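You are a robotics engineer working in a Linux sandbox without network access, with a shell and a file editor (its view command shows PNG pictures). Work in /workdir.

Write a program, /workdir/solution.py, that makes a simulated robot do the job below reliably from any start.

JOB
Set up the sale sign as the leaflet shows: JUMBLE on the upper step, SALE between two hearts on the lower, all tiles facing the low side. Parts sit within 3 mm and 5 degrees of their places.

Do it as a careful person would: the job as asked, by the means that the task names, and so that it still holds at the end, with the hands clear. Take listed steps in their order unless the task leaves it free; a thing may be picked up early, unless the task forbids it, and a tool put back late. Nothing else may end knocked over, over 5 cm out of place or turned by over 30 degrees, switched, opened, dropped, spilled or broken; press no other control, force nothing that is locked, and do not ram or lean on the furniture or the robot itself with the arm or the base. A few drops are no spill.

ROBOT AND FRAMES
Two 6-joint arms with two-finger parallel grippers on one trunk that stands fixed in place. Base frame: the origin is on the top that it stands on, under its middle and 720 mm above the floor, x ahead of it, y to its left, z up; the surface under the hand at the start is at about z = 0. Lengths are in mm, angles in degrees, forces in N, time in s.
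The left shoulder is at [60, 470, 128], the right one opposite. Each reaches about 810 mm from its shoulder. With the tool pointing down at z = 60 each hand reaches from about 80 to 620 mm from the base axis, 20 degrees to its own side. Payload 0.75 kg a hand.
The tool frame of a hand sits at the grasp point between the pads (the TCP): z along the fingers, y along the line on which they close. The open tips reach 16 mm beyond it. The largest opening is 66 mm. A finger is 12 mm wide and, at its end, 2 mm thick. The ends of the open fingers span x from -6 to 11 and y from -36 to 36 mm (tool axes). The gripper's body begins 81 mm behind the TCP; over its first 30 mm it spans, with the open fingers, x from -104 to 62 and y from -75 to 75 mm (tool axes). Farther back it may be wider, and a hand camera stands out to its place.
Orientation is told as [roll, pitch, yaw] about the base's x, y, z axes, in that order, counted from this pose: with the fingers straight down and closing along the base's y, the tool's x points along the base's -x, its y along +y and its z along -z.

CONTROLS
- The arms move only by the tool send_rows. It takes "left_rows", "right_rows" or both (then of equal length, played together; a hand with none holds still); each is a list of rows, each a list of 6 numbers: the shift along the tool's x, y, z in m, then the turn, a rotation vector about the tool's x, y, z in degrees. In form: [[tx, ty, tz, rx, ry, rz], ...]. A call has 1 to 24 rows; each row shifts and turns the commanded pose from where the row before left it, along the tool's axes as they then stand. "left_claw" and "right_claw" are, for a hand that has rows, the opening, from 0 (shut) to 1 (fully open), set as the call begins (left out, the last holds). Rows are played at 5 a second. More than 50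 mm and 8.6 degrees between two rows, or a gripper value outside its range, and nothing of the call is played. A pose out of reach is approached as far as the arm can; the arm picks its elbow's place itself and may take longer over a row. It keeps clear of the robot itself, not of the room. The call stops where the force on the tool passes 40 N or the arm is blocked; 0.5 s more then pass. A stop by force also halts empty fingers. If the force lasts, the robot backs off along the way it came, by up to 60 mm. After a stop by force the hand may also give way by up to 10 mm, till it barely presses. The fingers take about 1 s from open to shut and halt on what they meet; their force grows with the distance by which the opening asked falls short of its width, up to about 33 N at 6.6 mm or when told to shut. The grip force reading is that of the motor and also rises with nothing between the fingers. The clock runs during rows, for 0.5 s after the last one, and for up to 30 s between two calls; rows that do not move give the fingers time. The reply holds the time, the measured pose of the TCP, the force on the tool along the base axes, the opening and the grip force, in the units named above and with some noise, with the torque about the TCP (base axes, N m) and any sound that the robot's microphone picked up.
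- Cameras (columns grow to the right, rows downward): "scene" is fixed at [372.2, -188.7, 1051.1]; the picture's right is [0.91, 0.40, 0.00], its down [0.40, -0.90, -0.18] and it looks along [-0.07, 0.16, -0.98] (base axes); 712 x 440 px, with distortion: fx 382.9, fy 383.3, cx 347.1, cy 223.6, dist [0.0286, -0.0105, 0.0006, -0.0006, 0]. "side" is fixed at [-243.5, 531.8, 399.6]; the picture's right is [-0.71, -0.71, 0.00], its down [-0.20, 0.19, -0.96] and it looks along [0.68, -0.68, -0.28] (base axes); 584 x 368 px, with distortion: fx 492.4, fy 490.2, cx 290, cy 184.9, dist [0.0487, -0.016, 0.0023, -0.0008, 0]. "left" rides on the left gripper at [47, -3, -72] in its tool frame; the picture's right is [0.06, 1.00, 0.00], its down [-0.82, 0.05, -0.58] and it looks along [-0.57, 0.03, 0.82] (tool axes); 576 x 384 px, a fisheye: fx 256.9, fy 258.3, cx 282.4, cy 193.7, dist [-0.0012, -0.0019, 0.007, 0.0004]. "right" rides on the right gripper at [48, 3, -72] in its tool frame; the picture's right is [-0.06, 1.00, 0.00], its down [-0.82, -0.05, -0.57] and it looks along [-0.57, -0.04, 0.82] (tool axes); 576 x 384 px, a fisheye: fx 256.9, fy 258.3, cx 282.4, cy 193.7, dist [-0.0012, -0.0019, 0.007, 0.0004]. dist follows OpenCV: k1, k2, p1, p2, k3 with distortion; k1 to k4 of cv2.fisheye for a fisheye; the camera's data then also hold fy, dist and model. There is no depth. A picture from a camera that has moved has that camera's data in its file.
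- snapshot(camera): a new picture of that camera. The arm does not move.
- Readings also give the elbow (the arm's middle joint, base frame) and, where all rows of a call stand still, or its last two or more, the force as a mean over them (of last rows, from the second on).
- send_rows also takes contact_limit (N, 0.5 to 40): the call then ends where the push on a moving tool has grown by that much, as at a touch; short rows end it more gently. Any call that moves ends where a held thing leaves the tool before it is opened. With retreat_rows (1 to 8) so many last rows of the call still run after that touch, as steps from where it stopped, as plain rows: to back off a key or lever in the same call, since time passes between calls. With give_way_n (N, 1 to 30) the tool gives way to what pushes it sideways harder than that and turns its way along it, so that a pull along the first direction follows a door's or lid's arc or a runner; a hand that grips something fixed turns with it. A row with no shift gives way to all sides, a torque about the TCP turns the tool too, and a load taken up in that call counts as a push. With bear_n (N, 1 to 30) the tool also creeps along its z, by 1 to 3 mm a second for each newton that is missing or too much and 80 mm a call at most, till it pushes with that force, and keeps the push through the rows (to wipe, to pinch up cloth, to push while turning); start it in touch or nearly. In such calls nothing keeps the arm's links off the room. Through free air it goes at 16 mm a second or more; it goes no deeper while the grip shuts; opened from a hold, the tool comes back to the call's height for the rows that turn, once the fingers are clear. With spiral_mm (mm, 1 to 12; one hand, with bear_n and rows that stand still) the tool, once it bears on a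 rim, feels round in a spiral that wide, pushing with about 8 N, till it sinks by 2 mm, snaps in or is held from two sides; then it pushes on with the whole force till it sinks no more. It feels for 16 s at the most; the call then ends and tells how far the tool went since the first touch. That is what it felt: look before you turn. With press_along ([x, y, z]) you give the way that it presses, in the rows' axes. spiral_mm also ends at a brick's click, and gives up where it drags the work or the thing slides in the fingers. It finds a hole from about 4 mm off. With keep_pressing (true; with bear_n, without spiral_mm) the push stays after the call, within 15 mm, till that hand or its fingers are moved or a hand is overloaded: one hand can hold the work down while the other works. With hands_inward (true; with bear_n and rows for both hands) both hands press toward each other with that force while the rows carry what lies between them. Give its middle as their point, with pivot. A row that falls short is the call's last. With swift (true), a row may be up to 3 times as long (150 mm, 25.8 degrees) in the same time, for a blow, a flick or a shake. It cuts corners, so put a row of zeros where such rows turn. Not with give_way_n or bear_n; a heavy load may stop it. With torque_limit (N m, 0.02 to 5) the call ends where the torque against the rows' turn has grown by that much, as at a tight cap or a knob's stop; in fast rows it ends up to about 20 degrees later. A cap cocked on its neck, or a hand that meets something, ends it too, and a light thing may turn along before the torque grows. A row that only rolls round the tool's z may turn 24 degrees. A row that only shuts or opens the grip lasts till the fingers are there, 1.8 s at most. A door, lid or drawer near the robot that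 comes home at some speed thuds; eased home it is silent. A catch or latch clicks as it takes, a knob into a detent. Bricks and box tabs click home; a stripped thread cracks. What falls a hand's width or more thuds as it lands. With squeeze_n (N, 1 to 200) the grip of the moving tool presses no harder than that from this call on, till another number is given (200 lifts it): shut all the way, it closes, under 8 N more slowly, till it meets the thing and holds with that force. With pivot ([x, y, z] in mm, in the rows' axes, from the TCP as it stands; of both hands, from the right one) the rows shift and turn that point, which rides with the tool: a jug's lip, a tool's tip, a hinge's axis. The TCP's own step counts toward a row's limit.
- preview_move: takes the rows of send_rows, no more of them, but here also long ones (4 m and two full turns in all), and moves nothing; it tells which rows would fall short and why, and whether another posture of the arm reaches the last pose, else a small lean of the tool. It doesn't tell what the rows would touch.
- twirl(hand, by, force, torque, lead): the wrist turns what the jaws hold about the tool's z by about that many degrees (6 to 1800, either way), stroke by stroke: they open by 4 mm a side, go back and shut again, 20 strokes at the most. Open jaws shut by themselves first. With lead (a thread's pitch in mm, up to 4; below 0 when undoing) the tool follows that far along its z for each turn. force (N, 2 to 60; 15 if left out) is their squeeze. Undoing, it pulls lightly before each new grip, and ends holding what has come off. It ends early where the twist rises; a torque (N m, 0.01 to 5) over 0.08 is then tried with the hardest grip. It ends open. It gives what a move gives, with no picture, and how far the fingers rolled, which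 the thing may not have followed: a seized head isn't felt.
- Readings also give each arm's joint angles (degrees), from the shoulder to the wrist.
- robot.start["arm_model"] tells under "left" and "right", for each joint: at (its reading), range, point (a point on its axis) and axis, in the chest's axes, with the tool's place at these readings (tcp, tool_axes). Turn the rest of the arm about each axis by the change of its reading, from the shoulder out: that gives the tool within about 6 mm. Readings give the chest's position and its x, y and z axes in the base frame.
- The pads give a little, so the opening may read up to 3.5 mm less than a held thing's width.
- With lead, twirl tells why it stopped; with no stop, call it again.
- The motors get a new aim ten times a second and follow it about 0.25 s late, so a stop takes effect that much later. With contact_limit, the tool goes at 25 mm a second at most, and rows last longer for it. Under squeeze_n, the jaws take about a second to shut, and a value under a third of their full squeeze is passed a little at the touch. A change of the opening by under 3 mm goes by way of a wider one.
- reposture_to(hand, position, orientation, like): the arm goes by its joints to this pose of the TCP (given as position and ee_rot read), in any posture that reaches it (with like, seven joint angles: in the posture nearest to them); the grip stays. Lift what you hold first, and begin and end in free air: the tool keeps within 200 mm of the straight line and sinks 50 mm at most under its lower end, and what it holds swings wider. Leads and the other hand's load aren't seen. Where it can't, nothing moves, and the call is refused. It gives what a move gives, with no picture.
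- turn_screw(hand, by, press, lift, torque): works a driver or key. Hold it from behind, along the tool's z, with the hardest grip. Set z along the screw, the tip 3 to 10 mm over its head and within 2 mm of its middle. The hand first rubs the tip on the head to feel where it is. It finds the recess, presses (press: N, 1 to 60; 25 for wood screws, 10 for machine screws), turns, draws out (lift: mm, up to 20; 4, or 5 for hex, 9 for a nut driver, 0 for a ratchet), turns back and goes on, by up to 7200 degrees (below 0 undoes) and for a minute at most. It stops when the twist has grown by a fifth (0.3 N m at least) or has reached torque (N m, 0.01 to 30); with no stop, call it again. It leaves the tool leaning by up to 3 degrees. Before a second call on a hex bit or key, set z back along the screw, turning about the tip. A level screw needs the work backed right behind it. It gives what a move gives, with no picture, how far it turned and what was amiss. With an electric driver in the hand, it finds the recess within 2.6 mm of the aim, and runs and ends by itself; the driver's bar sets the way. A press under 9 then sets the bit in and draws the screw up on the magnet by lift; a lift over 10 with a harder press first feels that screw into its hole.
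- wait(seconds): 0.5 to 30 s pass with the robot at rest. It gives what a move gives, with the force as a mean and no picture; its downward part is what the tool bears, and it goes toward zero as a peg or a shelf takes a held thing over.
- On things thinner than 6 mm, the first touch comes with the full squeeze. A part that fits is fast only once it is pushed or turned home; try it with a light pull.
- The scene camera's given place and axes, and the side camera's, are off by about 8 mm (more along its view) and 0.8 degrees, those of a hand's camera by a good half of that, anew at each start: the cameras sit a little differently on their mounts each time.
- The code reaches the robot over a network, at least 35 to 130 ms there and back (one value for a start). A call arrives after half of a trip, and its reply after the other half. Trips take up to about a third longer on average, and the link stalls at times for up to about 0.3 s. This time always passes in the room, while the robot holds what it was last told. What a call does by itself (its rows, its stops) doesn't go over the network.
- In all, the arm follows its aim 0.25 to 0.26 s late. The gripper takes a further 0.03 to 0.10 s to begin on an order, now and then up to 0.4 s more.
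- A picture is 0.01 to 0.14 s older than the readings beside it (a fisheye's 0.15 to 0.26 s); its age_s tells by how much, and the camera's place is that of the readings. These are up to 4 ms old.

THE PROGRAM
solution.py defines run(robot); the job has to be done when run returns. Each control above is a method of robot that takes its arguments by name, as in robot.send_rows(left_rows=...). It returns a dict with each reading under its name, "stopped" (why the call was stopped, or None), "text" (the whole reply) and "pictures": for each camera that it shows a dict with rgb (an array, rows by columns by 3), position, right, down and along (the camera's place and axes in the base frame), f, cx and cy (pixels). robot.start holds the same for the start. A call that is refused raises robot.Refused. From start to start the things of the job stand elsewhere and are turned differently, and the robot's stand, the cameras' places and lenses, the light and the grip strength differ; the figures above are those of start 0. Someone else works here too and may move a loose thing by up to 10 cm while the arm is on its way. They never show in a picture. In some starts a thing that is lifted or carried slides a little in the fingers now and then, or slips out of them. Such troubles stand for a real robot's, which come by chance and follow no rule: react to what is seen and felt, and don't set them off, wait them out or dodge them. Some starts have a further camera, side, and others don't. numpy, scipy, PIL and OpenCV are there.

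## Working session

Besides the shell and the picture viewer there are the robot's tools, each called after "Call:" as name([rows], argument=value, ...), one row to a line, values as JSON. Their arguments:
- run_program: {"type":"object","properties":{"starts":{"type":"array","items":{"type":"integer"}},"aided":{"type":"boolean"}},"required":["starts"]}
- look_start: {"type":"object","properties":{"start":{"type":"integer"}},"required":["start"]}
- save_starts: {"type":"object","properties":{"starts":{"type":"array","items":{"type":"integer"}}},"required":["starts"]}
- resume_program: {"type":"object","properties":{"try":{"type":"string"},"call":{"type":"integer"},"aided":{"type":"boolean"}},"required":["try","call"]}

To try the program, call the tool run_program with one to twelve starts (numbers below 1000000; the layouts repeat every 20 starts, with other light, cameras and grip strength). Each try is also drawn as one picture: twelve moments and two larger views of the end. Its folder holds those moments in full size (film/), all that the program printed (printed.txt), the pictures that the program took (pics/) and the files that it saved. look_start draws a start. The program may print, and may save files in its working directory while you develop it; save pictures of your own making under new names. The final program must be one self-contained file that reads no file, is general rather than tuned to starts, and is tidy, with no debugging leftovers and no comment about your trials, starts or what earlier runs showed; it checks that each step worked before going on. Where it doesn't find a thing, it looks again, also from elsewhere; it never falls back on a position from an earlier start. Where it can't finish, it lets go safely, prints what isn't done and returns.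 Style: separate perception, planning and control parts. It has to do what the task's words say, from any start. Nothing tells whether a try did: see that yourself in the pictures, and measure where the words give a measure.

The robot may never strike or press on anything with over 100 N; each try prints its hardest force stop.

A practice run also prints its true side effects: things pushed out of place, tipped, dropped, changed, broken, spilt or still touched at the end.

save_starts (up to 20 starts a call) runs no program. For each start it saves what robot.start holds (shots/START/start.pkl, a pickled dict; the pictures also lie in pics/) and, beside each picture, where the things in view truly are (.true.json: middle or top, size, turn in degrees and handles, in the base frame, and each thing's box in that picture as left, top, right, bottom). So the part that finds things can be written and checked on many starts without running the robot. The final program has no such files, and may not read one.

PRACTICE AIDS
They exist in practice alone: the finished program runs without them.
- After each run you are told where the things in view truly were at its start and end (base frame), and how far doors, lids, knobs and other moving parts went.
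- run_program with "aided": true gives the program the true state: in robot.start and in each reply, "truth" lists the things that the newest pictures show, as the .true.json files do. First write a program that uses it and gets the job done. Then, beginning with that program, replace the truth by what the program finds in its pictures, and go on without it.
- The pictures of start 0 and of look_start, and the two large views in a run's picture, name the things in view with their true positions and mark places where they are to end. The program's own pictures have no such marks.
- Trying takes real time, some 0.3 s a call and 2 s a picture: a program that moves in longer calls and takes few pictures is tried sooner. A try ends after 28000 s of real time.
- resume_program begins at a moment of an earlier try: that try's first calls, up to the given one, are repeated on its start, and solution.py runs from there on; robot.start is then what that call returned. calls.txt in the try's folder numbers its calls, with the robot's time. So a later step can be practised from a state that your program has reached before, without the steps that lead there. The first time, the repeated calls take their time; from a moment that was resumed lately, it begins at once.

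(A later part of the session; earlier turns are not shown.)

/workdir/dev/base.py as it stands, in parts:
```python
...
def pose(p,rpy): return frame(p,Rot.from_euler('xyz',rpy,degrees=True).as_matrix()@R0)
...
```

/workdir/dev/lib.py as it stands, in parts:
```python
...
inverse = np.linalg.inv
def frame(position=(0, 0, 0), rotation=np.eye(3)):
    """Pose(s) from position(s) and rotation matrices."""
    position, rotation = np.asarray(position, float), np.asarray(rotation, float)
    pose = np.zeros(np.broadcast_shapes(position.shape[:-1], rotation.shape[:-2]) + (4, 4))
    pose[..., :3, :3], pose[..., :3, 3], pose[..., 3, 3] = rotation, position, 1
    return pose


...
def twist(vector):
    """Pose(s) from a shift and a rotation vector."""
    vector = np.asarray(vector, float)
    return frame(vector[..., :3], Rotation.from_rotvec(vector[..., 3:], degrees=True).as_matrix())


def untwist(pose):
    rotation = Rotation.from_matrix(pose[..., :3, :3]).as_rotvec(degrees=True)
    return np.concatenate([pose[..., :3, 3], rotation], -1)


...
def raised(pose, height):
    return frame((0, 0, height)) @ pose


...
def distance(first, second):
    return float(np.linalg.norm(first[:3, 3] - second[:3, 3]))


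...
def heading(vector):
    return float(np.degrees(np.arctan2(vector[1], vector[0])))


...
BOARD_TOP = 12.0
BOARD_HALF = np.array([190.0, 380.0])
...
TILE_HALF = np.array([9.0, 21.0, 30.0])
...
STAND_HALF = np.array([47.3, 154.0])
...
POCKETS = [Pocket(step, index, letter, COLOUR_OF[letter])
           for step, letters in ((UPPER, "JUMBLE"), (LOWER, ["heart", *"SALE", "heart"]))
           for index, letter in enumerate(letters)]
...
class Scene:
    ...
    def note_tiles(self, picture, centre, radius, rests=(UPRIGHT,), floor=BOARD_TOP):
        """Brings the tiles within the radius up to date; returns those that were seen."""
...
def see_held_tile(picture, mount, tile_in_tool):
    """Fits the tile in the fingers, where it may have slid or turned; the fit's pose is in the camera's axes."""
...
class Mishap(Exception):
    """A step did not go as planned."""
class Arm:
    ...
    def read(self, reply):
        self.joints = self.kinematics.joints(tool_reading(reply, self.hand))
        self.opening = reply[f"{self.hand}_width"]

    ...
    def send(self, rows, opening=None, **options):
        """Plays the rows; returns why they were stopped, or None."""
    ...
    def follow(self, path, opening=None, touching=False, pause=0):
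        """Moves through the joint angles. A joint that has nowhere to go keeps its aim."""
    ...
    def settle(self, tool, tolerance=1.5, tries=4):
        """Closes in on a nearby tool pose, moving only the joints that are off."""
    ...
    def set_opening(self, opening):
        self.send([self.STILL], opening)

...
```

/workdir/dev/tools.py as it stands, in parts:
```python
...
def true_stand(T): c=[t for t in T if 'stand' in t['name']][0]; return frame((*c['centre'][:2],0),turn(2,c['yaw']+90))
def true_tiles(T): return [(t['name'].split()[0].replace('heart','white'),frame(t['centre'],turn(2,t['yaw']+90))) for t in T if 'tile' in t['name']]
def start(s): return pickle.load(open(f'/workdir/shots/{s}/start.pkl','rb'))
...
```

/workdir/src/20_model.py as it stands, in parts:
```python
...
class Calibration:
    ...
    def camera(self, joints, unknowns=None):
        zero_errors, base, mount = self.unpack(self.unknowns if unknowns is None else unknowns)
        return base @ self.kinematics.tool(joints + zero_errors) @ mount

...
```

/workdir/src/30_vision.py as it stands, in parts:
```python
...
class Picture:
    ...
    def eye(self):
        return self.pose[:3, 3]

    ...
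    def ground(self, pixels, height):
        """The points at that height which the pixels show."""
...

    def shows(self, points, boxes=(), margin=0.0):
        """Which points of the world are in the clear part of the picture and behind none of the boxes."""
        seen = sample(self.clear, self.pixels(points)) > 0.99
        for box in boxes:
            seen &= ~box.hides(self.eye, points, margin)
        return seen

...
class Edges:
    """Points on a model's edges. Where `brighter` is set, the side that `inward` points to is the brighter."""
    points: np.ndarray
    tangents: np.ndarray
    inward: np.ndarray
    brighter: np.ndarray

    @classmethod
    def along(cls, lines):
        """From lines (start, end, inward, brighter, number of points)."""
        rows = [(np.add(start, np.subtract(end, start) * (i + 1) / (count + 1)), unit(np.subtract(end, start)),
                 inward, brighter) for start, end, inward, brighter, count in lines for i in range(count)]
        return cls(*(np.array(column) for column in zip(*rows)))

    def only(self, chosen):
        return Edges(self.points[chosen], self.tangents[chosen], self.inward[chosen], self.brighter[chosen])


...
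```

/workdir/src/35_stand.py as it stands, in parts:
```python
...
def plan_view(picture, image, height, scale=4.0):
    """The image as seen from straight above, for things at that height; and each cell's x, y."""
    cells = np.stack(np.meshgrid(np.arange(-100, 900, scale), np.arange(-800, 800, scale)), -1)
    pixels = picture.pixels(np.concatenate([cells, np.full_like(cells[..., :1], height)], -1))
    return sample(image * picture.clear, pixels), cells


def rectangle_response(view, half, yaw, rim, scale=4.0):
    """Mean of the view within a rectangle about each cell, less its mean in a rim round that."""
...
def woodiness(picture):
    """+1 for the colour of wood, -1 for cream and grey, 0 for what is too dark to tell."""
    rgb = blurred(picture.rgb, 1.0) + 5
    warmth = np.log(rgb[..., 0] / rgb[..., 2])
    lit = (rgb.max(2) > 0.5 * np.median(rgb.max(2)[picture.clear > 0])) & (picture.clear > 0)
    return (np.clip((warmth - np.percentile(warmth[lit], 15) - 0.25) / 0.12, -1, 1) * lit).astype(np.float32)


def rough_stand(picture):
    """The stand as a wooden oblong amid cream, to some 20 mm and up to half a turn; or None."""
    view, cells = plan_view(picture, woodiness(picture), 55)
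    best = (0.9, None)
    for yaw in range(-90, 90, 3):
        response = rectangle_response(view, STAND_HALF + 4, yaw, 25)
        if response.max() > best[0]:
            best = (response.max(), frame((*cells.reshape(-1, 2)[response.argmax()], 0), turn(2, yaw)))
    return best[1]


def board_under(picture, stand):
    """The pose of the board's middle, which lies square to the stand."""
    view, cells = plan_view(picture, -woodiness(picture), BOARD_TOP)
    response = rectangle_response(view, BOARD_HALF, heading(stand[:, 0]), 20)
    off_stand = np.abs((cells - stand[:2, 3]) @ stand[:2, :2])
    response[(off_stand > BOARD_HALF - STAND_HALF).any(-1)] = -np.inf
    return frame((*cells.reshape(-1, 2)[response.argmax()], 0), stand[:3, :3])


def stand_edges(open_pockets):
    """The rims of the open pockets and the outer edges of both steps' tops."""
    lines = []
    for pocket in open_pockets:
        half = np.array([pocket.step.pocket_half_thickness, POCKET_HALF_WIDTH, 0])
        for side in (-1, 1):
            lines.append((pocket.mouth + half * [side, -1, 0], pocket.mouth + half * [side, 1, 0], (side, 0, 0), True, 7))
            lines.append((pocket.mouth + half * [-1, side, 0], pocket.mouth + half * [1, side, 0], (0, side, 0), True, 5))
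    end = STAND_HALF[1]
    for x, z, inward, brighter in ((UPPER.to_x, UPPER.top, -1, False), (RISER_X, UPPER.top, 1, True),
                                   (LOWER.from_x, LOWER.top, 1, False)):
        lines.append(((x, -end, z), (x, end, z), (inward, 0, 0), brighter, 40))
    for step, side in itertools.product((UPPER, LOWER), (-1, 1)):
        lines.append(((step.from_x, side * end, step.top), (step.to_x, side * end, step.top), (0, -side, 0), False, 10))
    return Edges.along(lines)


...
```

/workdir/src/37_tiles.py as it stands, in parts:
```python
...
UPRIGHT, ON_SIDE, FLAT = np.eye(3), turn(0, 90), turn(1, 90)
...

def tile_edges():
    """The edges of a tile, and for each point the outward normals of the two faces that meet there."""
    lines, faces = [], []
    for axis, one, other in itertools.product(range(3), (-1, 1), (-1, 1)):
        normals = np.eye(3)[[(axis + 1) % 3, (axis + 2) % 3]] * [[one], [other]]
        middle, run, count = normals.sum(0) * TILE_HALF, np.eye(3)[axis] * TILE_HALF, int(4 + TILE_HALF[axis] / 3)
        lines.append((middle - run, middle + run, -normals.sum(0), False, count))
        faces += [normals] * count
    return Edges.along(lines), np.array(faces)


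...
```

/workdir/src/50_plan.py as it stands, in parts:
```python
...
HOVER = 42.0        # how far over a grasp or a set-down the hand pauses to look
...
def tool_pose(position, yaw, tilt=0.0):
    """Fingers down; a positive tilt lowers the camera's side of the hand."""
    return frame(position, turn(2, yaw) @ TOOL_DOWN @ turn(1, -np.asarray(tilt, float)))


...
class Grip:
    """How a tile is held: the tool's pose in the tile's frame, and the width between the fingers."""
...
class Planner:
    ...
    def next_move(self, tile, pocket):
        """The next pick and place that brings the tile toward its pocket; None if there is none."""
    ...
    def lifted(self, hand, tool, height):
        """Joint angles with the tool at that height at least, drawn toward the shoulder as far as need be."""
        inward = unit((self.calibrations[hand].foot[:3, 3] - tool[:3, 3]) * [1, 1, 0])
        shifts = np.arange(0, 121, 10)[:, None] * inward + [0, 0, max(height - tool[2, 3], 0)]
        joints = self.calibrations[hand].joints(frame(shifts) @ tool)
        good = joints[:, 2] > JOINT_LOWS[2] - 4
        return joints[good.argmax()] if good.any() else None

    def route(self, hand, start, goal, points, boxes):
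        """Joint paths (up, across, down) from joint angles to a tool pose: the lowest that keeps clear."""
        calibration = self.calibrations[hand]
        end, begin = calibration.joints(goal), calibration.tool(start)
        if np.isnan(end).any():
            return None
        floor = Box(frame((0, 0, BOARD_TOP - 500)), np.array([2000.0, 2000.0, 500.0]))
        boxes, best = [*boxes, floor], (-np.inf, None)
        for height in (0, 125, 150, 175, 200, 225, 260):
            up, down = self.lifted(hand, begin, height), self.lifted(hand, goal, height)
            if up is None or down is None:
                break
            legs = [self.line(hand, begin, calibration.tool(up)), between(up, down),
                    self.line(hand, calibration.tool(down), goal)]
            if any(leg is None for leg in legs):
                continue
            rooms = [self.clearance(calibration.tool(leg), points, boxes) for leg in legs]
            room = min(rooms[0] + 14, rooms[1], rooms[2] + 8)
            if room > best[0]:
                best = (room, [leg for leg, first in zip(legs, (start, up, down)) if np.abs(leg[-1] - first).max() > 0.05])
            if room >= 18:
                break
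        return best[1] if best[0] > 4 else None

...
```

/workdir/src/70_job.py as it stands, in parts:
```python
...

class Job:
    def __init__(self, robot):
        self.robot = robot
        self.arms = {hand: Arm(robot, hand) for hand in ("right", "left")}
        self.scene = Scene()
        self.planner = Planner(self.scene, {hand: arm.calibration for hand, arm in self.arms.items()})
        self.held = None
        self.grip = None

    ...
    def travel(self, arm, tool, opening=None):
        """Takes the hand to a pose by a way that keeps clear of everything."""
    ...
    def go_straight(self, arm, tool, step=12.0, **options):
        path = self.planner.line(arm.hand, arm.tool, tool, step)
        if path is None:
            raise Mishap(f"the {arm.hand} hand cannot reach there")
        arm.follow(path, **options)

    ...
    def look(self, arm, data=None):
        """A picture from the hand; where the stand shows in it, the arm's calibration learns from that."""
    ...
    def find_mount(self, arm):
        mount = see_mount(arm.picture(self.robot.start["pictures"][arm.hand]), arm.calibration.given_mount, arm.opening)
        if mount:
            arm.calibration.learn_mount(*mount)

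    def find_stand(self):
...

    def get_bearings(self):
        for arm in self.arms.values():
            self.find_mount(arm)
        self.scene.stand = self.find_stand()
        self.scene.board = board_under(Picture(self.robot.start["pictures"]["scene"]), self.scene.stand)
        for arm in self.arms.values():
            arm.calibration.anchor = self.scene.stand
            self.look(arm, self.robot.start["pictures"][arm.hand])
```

View /workdir/m1.png

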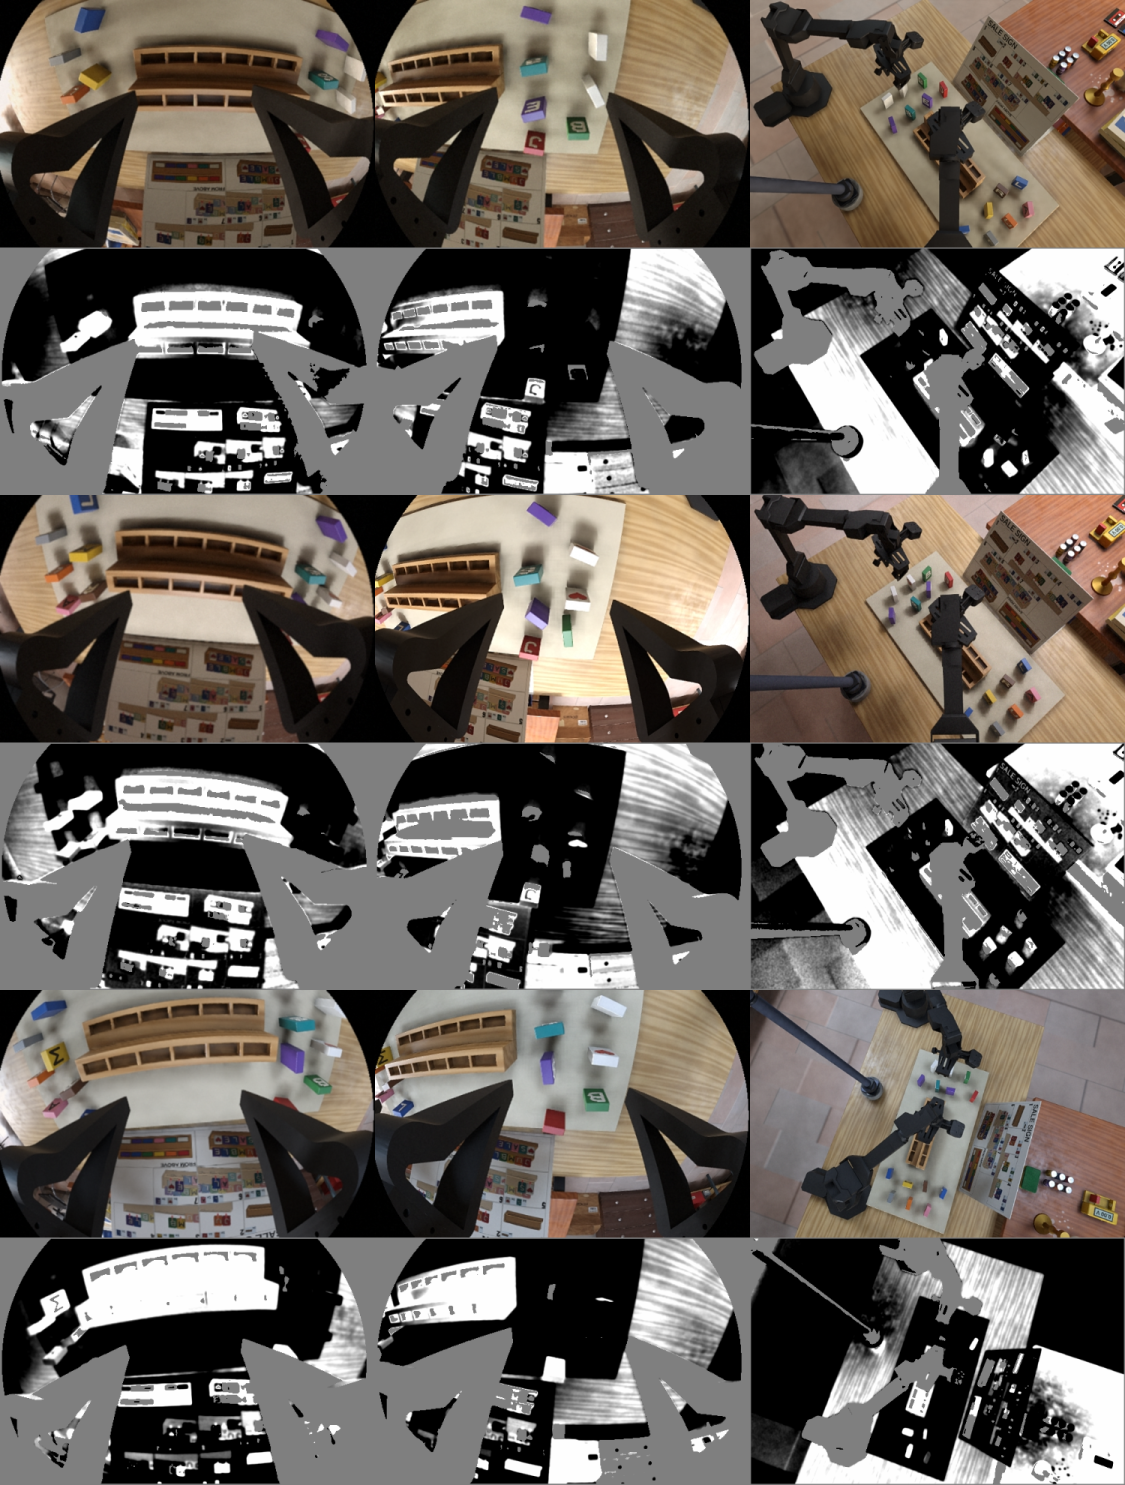

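```bash
cd /workdir && python - <<'EOF'
p='/workdir/src/35_stand.py'; s=open(p).read()
s=s.replace("best = (0.9, None)","best = (0.4, None)")
a=s.index('def board_under'); b=s.index('def stand_edges')
s=s[:a]+'''def board_under(pictures, stand):
    """The pose of the board's middle, which lies square to the stand."""
    views = [plan_view(picture, -woodiness(picture), BOARD_TOP) for picture in pictures]
    view, cells = np.clip(sum(view for view, _ in views), -1, 1), views[0][1]
    response = rectangle_response(view, BOARD_HALF, heading(stand[:, 0]), 20)
    off_stand = np.abs((cells - stand[:2, 3]) @ stand[:2, :2])
    response[(off_stand > BOARD_HALF - STAND_HALF).any(-1)] = -np.inf
    return frame((*cells.reshape(-1, 2)[response.argmax()], 0), stand[:3, :3])


'''+s[b:]
open(p,'w').write(s)
p='/workdir/src/70_job.py'; s=open(p).read()
a=s.index('    def get_bearings')
s=s[:a]+'''    def get_bearings(self):
        """Finds stand, board and tiles, and calibrates both arms on the way."""
        scene = self.scene
        for arm in self.arms.values():
            self.find_mount(arm)
        scene.stand = self.find_stand()
        pictures = []
        for arm in self.arms.values():
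            arm.calibration.anchor = scene.stand
            pictures.append((arm, self.look(arm, self.robot.start["pictures"][arm.hand])))
        scene.board = board_under([picture for _, picture in pictures], scene.stand)
        for arm, views in ((self.arms["left"], LEFT_SURVEY), (self.arms["right"], RIGHT_SURVEY)):
            for position, yaw, tilt in views:
                tool = scene.stand @ tool_pose(position, yaw, tilt)
                try:
                    self.travel(arm, self.planner.within_reach(arm.hand, tool))
                except Mishap:
                    continue
                pictures.append((arm, self.look(arm)))
        for arm, picture in pictures:
            picture.pose = arm.calibration.camera(picture.joints)
        scene.board = board_under([picture for _, picture in pictures], scene.stand)
        for _, picture in pictures:
            scene.note_tiles(picture, picture.middle(), 230)

    # ---- handling tiles ----

    def take(self, arm, tile, grip):
        """Grips the tile and lifts it a little. Returns False, with nothing touched, if it isn't where it was."""
        expected = tile.pose
        self.travel(arm, raised(expected @ grip.pose, HOVER), grip.opening)
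        rest = resting(expected)
        if tile not in self.scene.note_tiles(self.look(arm), expected[:3, 3], 70, (rest,)):
            return False
        tool = tile.pose @ grip.pose
        arm.settle(raised(tool, HOVER), 2.0)
        self.go_straight(arm, tool)
        arm.settle(tool, 1.5, 2)
        in_hand = inverse(tile.pose) @ arm.tool
        arm.set_opening(0)
        if abs(arm.opening - (grip.width - 1.5)) > 3.5:
            raise Mishap(f"the fingers closed to {arm.opening} mm")
        self.held, self.grip = tile, grip.slid_to(in_hand)
        self.go_straight(arm, raised(arm.tool, 20))
        return True

    def sight_held(self, arm):
        """Looks at the held tile and corrects the grip by what shows; returns the picture."""
        picture = self.look(arm)
        fit = see_held_tile(picture, arm.calibration.mount, inverse(self.grip.pose))
        picture.held = fit
        if fit.share < 0.5:
            raise Mishap("the tile doesn't show in the fingers")
        self.grip = Grip(inverse(arm.calibration.mount @ fit.pose), self.grip.width)
        return picture

    def release(self, arm, opening):
        arm.set_opening(opening)
        self.held.pose = arm.tool @ inverse(self.grip.pose)
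        self.held = None
'''
s=s.replace('''class Job:''','''# Hand poses in the stand's frame that show the stand from several sides and the tiles at each end.
LEFT_SURVEY = [((-85, 270, 230), 0, 0), ((60, 330, 240), -90, 0), ((-90, 170, 210), -60, 15)]
RIGHT_SURVEY = [((-10, -20, 210), 90, 15), ((-60, -90, 200), 30, -10), ((60, -330, 240), 90, 0), ((-85, -270, 230), 0, 0)]


class Job:''')
open(p,'w').write(s)
p='/workdir/src/50_plan.py'; s=open(p).read()
s=s.replace('''    def route(self''','''    def within_reach(self, hand, tool):
        joints = self.lifted(hand, tool, 0)
        return tool if joints is None else self.calibrations[hand].tool(joints)

    def route(self''')
s=s.replace('''    @classmethod
    def of(cls''','''    def slid_to(self, pose):
        """The grip after the fingers have shut from that pose in the tile's frame and squared the tile."""
        change = untwist(inverse(self.pose) @ pose)
        return Grip(self.pose @ twist(change * [1, 0, 1, 0, 1, 0]), self.width)

    @classmethod
    def of(cls''')
open(p,'w').write(s)
p='/workdir/src/30_vision.py'; s=open(p).read()
s=s.replace('''    def shows(self''','''    def middle(self):
        """The point on the board round which a hand camera sees best."""
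        return self.ground(self.centre[None] * [1, 0.6], BOARD_TOP + TILE_HALF[2])[0]

    def shows(self''')
open(p,'w').write(s)
p='/workdir/src/37_tiles.py'; s=open(p).read()
s=s.replace('''def tile_edges():''','''def resting(pose):
    """The way in which a tile at that pose rests."""
    return (FLAT, ON_SIDE, UPRIGHT)[np.abs(pose[2, :3]).argmax()]


def tile_edges():''')
open(p,'w').write(s)
EOF
./build.sh
cat > dev/rec.py <<'EOF'
"""dev only: records calls, and prints against the truth"""
import pickle, time, numpy as np
class Rec:
    def __init__(s,robot): s.robot=robot; s.start=robot.start; s.Refused=robot.Refused; s.log=[('start',None,robot.start)]; s.truth=robot.start.get('truth'); s.t=0; s.last=None
    def __getattr__(s,n):
        def f(**k):
            r=getattr(s.robot,n)(**k); s.log.append((n,k,r))
            if 't' in r: s.t=r['t']; s.last=r
            if r.get('truth'): s.truth=r['truth']
            return r
        return f
    def mark(s,name,**k): s.log.append(('mark:'+name,k,None))
    def save(s): pickle.dump(s.log,open('log.pkl','wb'))
EOF
cat > solution.py <<'EOF'
import sys; sys.path.insert(0,'/workdir/dev')
from tools import *
from rec import Rec
import traceback
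def fmt(v): return ' '.join(f'{x:.1f}' for x in v)
def run(robot):
    r=Rec(robot)
    try: go(r)
    except Exception: traceback.print_exc(file=sys.stdout)
    r.save()
def aim_at(arm,bottom_in_tool,mouth):
    """joint change that lands the foot of the tile in the mouth"""
    def err(q): return untwist(inverse(mouth)@arm.calibration.tool(q)@bottom_in_tool)
    q=arm.joints; w=np.array([5,5,5,.6,.6,4]); use=[0,1,3,4,5]; d=np.zeros(6)
    e=err(q); J=np.array([(err(q+.01*s)-e)/.01 for s in np.eye(6)]).T
    land=e-J[:,1]*e[2]/J[2,1]
    use=[0,4,5]; Jl=J-np.outer(J[:,1],J[2]/J[2,1])
    d[use]=np.linalg.lstsq(np.vstack([Jl[:,use]*w[:,None],np.eye(3)*.5]),np.r_[-land*w,0,0,0],rcond=None)[0]
    return land,d,e[2],J[2,1]
def go(r):
    j=Job(r); j.get_bearings(); sc=j.scene
    S=true_stand(r.start['truth']); W=sc.stand@inverse(S); TT=true_tiles(r.start['truth'])
    print('t',r.t,'board',fmt(untwist(inverse(sc.stand)@sc.board)[:2]),[len(a.calibration.sightings) for a in j.arms.values()])
    for t in sc.tiles:
        c,T=min(TT,key=lambda x:distance(W@x[1],t.pose)); e=untwist(inverse(W@T)@t.pose)
        if c!=t.colour or np.abs(e[:3]).max()>2 or np.abs(e[3:]).max()>3 or t.face<.5: print(c,t.colour,fmt(e),f'f{t.face:.1f} t{t.top:.1f} tr{t.trust:.1f}')
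    print(len(sc.tiles),'tiles')
    tile=max((t for t in sc.tiles if t.colour=='orange'),key=lambda t:t.trust); arm=j.arms['right']
    m=j.planner.next_move(tile,POCKETS[1]); print(m.hand,m.to_pocket,m.grip.pose[2,0].round(2))
    print('take',j.take(arm,tile,m.grip),arm.opening,r.t); g0=j.grip.pose
    for n,pk in enumerate([1,2,4,5,7,9,11,3]):
        pocket=POCKETS[pk]; mouth=sc.stand@frame(pocket.mouth); at=lambda h: raised(mouth,30+h)@j.grip.pose
        j.travel(arm,at(30)); p=j.sight_held(arm); r.mark('held',pocket=pk,grip=j.grip.pose,mount=arm.calibration.mount,fit=p.held.pose,stand=p.stand and p.stand.pose)
        print(f'pk{pk} t{r.t:.0f} held {p.held.matched}/{p.held.tried}',fmt(untwist(inverse(g0)@j.grip.pose)),'stand',p.stand and (p.stand.matched,p.stand.tried))
        arm.settle(at(30),2); j.go_straight(arm,at(7),8)
        p=j.sight_held(arm); r.mark('held',pocket=pk,grip=j.grip.pose,mount=arm.calibration.mount,fit=p.held.pose,stand=p.stand and p.stand.pose)
        if p.stand: mouth=p.pose@p.stand.pose@frame(pocket.mouth)
        foot=inverse(j.grip.pose)@frame((0,0,-30))
        for k in range(7):
            land,d,h,rate=aim_at(arm,foot,mouth); print('   land',fmt(land[[0,1,5]]),'tilt',fmt(land[3:5]),f'h {h:.1f}')
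            if max(abs(land[0]),abs(land[1]))<.3 and abs(land[5])<.35: break
            q0=arm.joints; arm.follow([q0+d]); r.mark('nudge',d=d,got=arm.joints-q0)
        q0=arm.joints; arm.follow([q0+np.eye(6)[1]*(-(h+7)/rate)*f for f in (.33,.67,1)],touching=True)
        e=untwist(inverse(mouth)@arm.tool@foot); print('  plunge',fmt(e),'dq',(arm.joints-q0).round(2),r.last['right_contact_force'])
        if e[2]<-3:
            j.go_straight(arm,arm.tool@foot@frame((0,0,-24-e[2]))@inverse(foot),6,touching=True)
            e=untwist(inverse(mouth)@arm.tool@foot); print('  home',fmt(e),r.last['right_contact_force'])
            if n in(0,4): j.look(arm); arm.send([arm.STILL]); print([ (t['centre'],t['tilt'],t['yaw']) for t in r.truth if 'orange' in t['name'] or 'stand' in t['name']])
        j.go_straight(arm,raised(arm.tool,30-e[2]),8)
EOF
```

```text
(no output)
```

Call:
run_program(starts=[4,12], aided=true)

```text
start 4: the program ran to its end; ended at 168 s after 136 calls; force stops 0; side effects: sign tile is still touched; picture: runs/005_start4/film.png
truly, at the start (base frame, mm): red letter tile middle [525.0, 108.0, 42.0], turned -99.0 degrees; orange letter tile middle [413.0, -419.0, 42.0], turned 87.0 degrees; yellow letter tile middle [368.0, -313.0, 42.0], turned -3.0 degrees; green letter tile middle [480.0, 195.0, 42.0], turned -86.0 degrees; blue letter tile middle [275.0, -313.0, 42.0], turned 152.0 degrees; purple letter tile middle [270.0, 108.0, 42.0], turned -106.0 degrees; heart tile middle [310.0, 195.0, 42.0], turned -108.0 degrees; teal letter tile middle [355.0, 108.0, 42.0], turned -78.0 degrees; pink letter tile middle [480.0, -415.0, 42.0], turned -99.0 degrees; blue letter tile middle [513.0, -316.0, 42.0], turned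 -36.0 degrees; purple letter tile middle [440.0, 108.0, 42.0], turned -72.0 degrees; heart tile middle [385.0, 214.0, 42.0], turned 74.0 degrees; stepped sign stand middle [367.0, -110.0, 51.0], turned -90.0 degrees; cream job board middle [395.0, -110.0, 6.0], turned -90.0 degrees; brown letter tile middle [440.0, -328.0, 42.0], turned -78.0 degrees; grey letter tile middle [310.0, -415.0, 42.0], turned -91.0 degrees
truly, at the end (base frame, mm): red letter tile middle [525.0, 108.0, 42.0], turned -99.0 degrees; orange letter tile middle [398.0, -135.0, 145.0], turned -90.0 degrees; yellow letter tile middle [368.0, -313.0, 42.0], turned -3.0 degrees; green letter tile middle [480.0, 195.0, 42.0], turned -86.0 degrees; blue letter tile middle [275.0, -313.0, 42.0], turned 152.0 degrees; purple letter tile middle [270.0, 108.0, 42.0], turned -106.0 degrees; heart tile middle [310.0, 195.0, 42.0], turned -108.0 degrees; teal letter tile middle [355.0, 108.0, 42.0], turned -78.0 degrees; pink letter tile middle [480.0, -415.0, 42.0], turned -99.0 degrees; blue letter tile middle [513.0, -316.0, 42.0], turned -36.0 degrees; purple letter tile middle [440.0, 108.0, 42.0], turned -72.0 degrees; heart tile middle [385.0, 214.0, 42.0], turned 74.0 degrees; stepped sign stand middle [367.0, -110.0, 51.0], turned -90.0 degrees; cream job board middle [395.0, -110.0, 6.0], turned -90.0 degrees; brown letter tile middle [440.0, -328.0, 42.0], turned -78.0 degrees; sale sign leaflet middle [699.0, -118.0, 133.0], turned -90.0 degrees
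0.0 stand (122, 136)
   land -1.6 -2.9 -0.6 tilt -2.7 1.9 h 8.9
   land -0.8 -1.9 0.1 tilt -2.4 1.5 h 7.2
   land -0.3 0.9 0.2 tilt -2.1 1.1 h 6.6
   land -0.4 0.9 -0.1 tilt -2.1 1.1 h 6.5
   land 0.1 0.1 -0.2 tilt -2.1 1.2 h 6.5
  plunge 0.5 -0.0 1.3 -1.9 1.1 -0.1 dq [-0.05  0.69 -0.03  0.01 -0.01 -0.12] [-5.1, -4.6, 10.0]
pk5 t102 held 59/71 -0.5 -0.1 3.9 0.4 0.4 -0.2 stand (138, 152)
   land -1.1 -3.4 -0.1 tilt -2.0 1.2 h 9.0
   land -0.4 -0.5 -0.4 tilt -1.6 0.8 h 8.0
   land 0.3 0.7 0.4 tilt -1.4 0.5 h 7.7
   land -0.9 -0.2 -0.2 tilt -1.4 0.9 h 6.7
   land -0.4 -0.5 0.1 tilt -1.4 0.8 h 6.5
   land 0.5 0.3 0.0 tilt -1.3 0.5 h 6.7
   land 0.5 0.8 0.1 tilt -1.3 0.5 h 6.6
  plunge -1.5 0.1 -0.5 -1.3 1.1 -0.3 dq [-0.16  0.99 -0.03  0.35  0.5  -0.1 ] [-10.7, -6.6, 9.5]
pk7 t119 held 66/71 -0.6 0.0 3.9 -0.1 0.4 -0.1 stand None
   land -0.8 -3.8 -0.0 tilt -1.3 0.7 h 7.8
   land 0.2 0.3 -0.5 tilt -0.5 0.3 h 7.3
   land -0.4 0.3 0.2 tilt -0.5 0.3 h 6.7
   land -0.1 -0.4 -0.2 tilt -0.7 0.2 h 6.0
   land 0.3 0.3 0.2 tilt -0.4 0.1 h 5.8
  plunge -1.2 -0.3 -5.2 -0.9 0.5 0.5 dq [ 0.04  1.21  0.04  0.14  0.05 -0.33] [-1.5, -0.7, 3.9]
  home -0.8 0.6 -13.6 -0.5 0.3 0.7 [2.1, 3.7, 16.2]
[([339.0, -38.0, 56.0], 0, -89.0), ([367.0, -110.0, 51.0], 0, -90.0)]
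pk9 t132 held 61/71 -0.6 0.1 4.8 -0.2 -0.1 -0.4 stand None
   land -2.6 -0.8 0.3 tilt -0.5 0.5 h 8.3
   land -0.7 0.4 0.1 tilt -0.0 0.2 h 6.8
   land 0.1 -0.1 -0.0 tilt -0.0 0.1 h 6.5
  plunge -0.1 0.9 -1.8 0.0 0.3 -0.3 dq [ 0.03  1.18 -0.09  0.18 -0.13  0.22] [-4.9, -4.3, 8.4]
pk11 t141 held 62/71 -0.4 0.1 4.6 -0.5 -0.1 -0.2 stand (124, 148)
   land -2.2 -0.8 0.1 tilt -0.9 1.1 h 7.6
   land -1.1 -0.2 0.5 tilt -0.6 0.8 h 6.1
   land -0.9 -0.1 -0.2 tilt -0.6 0.9 h 5.8
   land 0.5 -0.3 -0.0 tilt -0.4 0.6 h 5.7
   land 0.8 -0.2 -0.0 tilt -0.4 0.5 h 5.6
   land 0.4 0.1 0.1 tilt -0.4 0.6 h 5.4
   land -1.5 -0.6 -0.5 tilt -0.7 1.0 h 5.2
  plunge -1.1 1.1 -6.6 -0.7 1.2 0.6 dq [ 0.16  1.83  0.05  0.06 -0.32  0.1 ] [-2.1, -0.3, 2.9]
  home -0.8 2.7 -16.0 0.2 1.1 -0.2 [-0.7, -2.2, 19.5]
pk3 t159 held 56/71 -0.7 -0.1 7.4 -0.0 -0.8 -0.1 stand (105, 123)
   land -0.6 0.2 0.1 tilt -0.7 0.9 h 8.3
   land -0.4 0.3 -0.2 tilt -0.7 0.9 h 7.3
   land 0.3 -0.1 -0.2 tilt -0.5 0.7 h 6.0
   land 0.1 -0.5 0.1 tilt -0.5 0.6 h 5.8
   land -0.4 0.2 0.2 tilt -0.5 0.7 h 5.4
   land -0.4 0.2 0.0 tilt -0.5 0.7 h 5.4
   land -0.3 0.2 0.0 tilt -0.5 0.7 h 5.4
  plunge -0.1 1.4 -1.2 -0.3 0.6 0.1 dq [ 0.04  0.72  0.17  0.15 -0.46 -0.11] [-7.8, -5.8, 6.9]

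start 12: the program ran to its end; ended at 153 s after 126 calls; force stops 0; side effects: sign tile is still touched; picture: runs/005_start12/film.png
truly, at the start (base frame, mm): red letter tile middle [475.0, 58.0, 42.0], turned -99.0 degrees; orange letter tile middle [339.0, -447.0, 42.0], turned -92.0 degrees; yellow letter tile middle [305.0, -378.0, 42.0], turned -95.0 degrees; green letter tile middle [430.0, 145.0, 42.0], turned -86.0 degrees; blue letter tile middle [220.0, -378.0, 42.0], turned -85.0 degrees; purple letter tile middle [220.0, 58.0, 42.0], turned -106.0 degrees; heart tile middle [248.0, 143.0, 42.0], turned -109.0 degrees; teal letter tile middle [305.0, 58.0, 42.0], turned -78.0 degrees; pink letter tile middle [437.0, -454.0, 42.0], turned 30.0 degrees; blue letter tile middle [475.0, -378.0, 42.0], turned -100.0 degrees; purple letter tile middle [390.0, 58.0, 42.0], turned -72.0 degrees; heart tile middle [345.0, 145.0, 42.0], turned -91.0 degrees; stepped sign stand middle [317.0, -160.0, 51.0], turned -90.0 degrees; cream job board middle [345.0, -160.0, 6.0], turned -90.0 degrees; brown letter tile middle [390.0, -378.0, 42.0], turned -78.0 degrees; grey letter tile middle [260.0, -465.0, 42.0], turned -91.0 degrees
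truly, at the end (base frame, mm): red letter tile middle [475.0, 58.0, 42.0], turned -99.0 degrees; orange letter tile middle [346.0, -184.0, 146.0], turned -90.0 degrees; yellow letter tile middle [305.0, -378.0, 42.0], turned -95.0 degrees; green letter tile middle [430.0, 145.0, 42.0], turned -86.0 degrees; blue letter tile middle [220.0, -378.0, 42.0], turned -85.0 degrees; purple letter tile middle [220.0, 58.0, 42.0], turned -106.0 degrees; heart tile middle [248.0, 143.0, 42.0], turned -109.0 degrees; teal letter tile middle [305.0, 58.0, 42.0], turned -78.0 degrees; pink letter tile middle [437.0, -454.0, 42.0], turned 30.0 degrees; blue letter tile middle [475.0, -378.0, 42.0], turned -100.0 degrees; purple letter tile middle [390.0, 58.0, 42.0], turned -72.0 degrees; heart tile middle [345.0, 145.0, 42.0], turned -91.0 degrees; stepped sign stand middle [317.0, -160.0, 51.0], turned -90.0 degrees; cream job board middle [345.0, -160.0, 6.0], turned -90.0 degrees; brown letter tile middle [390.0, -378.0, 42.0], turned -78.0 degrees; sale sign leaflet middle [644.0, -179.0, 133.0], turned -90.0 degrees
 [-2.1, -2.4, 2.4]
  home 0.0 2.0 -14.4 -0.0 0.7 -0.2 [2.7, 3.6, 21.2]
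pk4 t82 held 59/71 2.3 0.1 2.4 0.4 0.6 -0.1 stand (147, 182)
   land -1.2 -2.3 0.4 tilt -2.1 0.5 h 8.0
   land -1.6 -1.3 -0.1 tilt -2.0 0.5 h 7.0
   land -0.2 0.1 0.1 tilt -1.8 0.0 h 6.4
  plunge 0.3 1.4 -6.0 -1.9 0.5 0.2 dq [-0.02  1.88  0.02  0.2  -0.47 -0.19] [-1.2, -0.5, 3.2]
  home 1.9 1.7 -15.1 -1.4 0.0 0.2 [-0.3, 0.1, 23.1]
pk5 t92 held 57/71 1.9 0.2 3.1 0.6 -0.3 -0.3 stand (148, 186)
   land -1.3 -0.8 0.1 tilt -0.9 1.6 h 8.0
   land -0.8 -0.2 0.1 tilt -0.7 1.3 h 6.6
   land 0.9 0.5 0.0 tilt -0.3 0.7 h 5.6
   land 0.4 -0.6 -0.1 tilt -0.5 0.9 h 5.2
   land -0.1 -0.8 -0.1 tilt -0.4 0.9 h 4.7
   land -0.2 -0.7 0.0 tilt -0.4 0.9 h 4.6
   land -1.1 0.1 0.0 tilt -0.5 0.9 h 4.3
  plunge 0.5 1.1 -2.8 -0.4 1.0 -0.0 dq [-0.06  1.21  0.01  0.05 -0.28 -0.  ] [-7.9, -2.2, 7.7]
pk7 t106 held 55/71 1.6 0.2 3.5 0.0 -0.4 0.1 stand (84, 102)
   land -0.3 -0.8 0.2 tilt -0.0 0.0 h 6.1
   land 0.4 -0.2 -0.0 tilt 0.2 -0.0 h 5.5
   land 0.4 -0.2 -0.1 tilt 0.2 -0.1 h 5.3
   land 0.2 0.7 0.2 tilt 0.4 0.0 h 5.0
   land -0.7 -0.0 -0.3 tilt 0.2 0.1 h 4.6
   land -0.4 -0.2 0.3 tilt 0.2 0.2 h 4.3
   land 0.5 -0.4 0.1 tilt 0.4 0.2 h 4.2
  plunge 0.1 1.4 -1.9 0.4 -0.1 -0.1 dq [ 0.31  0.72 -0.   -0.3  -0.43  0.4 ] [-4.5, -8.0, 9.1]
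pk9 t118 held 60/71 1.5 0.1 3.5 -0.3 -0.3 -0.0 stand (102, 122)
   land -0.2 -2.2 -0.4 tilt -1.7 1.6 h 9.6
   land 0.0 -0.4 0.0 tilt -1.2 1.5 h 8.8
   land -0.9 0.6 0.0 tilt -1.1 1.5 h 8.4
   land -0.4 -0.0 -0.1 tilt -1.1 1.5 h 8.0
   land -0.1 -0.3 -0.1 tilt -1.0 1.4 h 7.8
   land 0.1 -0.5 -0.1 tilt -1.0 1.4 h 7.7
   land 0.8 0.6 0.4 tilt -0.6 1.1 h 6.3
  plunge -0.8 0.6 -1.4 -1.2 1.4 -0.2 dq [ 0.24  1.41 -0.34 -0.13  0.21  0.4 ] [-5.3, -5.1, 7.2]
pk11 t131 held 58/71 1.5 0.1 3.5 -0.2 -0.5 0.0 stand (149, 172)
   land -2.6 -3.5 -0.6 tilt -1.1 1.1 h 5.8
   land -1.2 0.4 0.5 tilt -0.2 0.4 h 4.7
   land -0.2 -0.1 -0.2 tilt -0.2 0.3 h 4.5
  plunge 0.5 1.2 -2.3 0.1 0.4 -0.2 dq [-0.14  1.3  -0.    0.35 -0.48 -0.36] [-3.2, 0.7, 11.8]
pk3 t143 held 56/71 1.9 -0.1 3.1 -0.2 0.4 0.1 stand (144, 160)
   land -0.8 -2.4 0.8 tilt -3.7 0.5 h 9.8
   land -1.1 -1.6 -0.3 tilt -3.6 0.2 h 6.4
   land 0.7 0.1 -0.0 tilt -3.3 -0.3 h 6.1
   land 0.6 1.1 0.2 tilt -3.2 -0.5 h 5.9
   land 0.1 -0.8 -0.1 tilt -3.6 -0.2 h 6.0
   land -0.2 0.2 -0.1 tilt -3.5 -0.3 h 5.9
  plunge 0.4 -1.0 -6.0 -4.2 0.1 0.0 dq [-0.08  1.69 -0.   -0.16 -0.05 -0.14] [-1.6, -1.1, 1.2]
  home 1.0 -0.8 -13.8 -3.5 -0.4 0.1 [1.1, 2.5, 24.6]
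```

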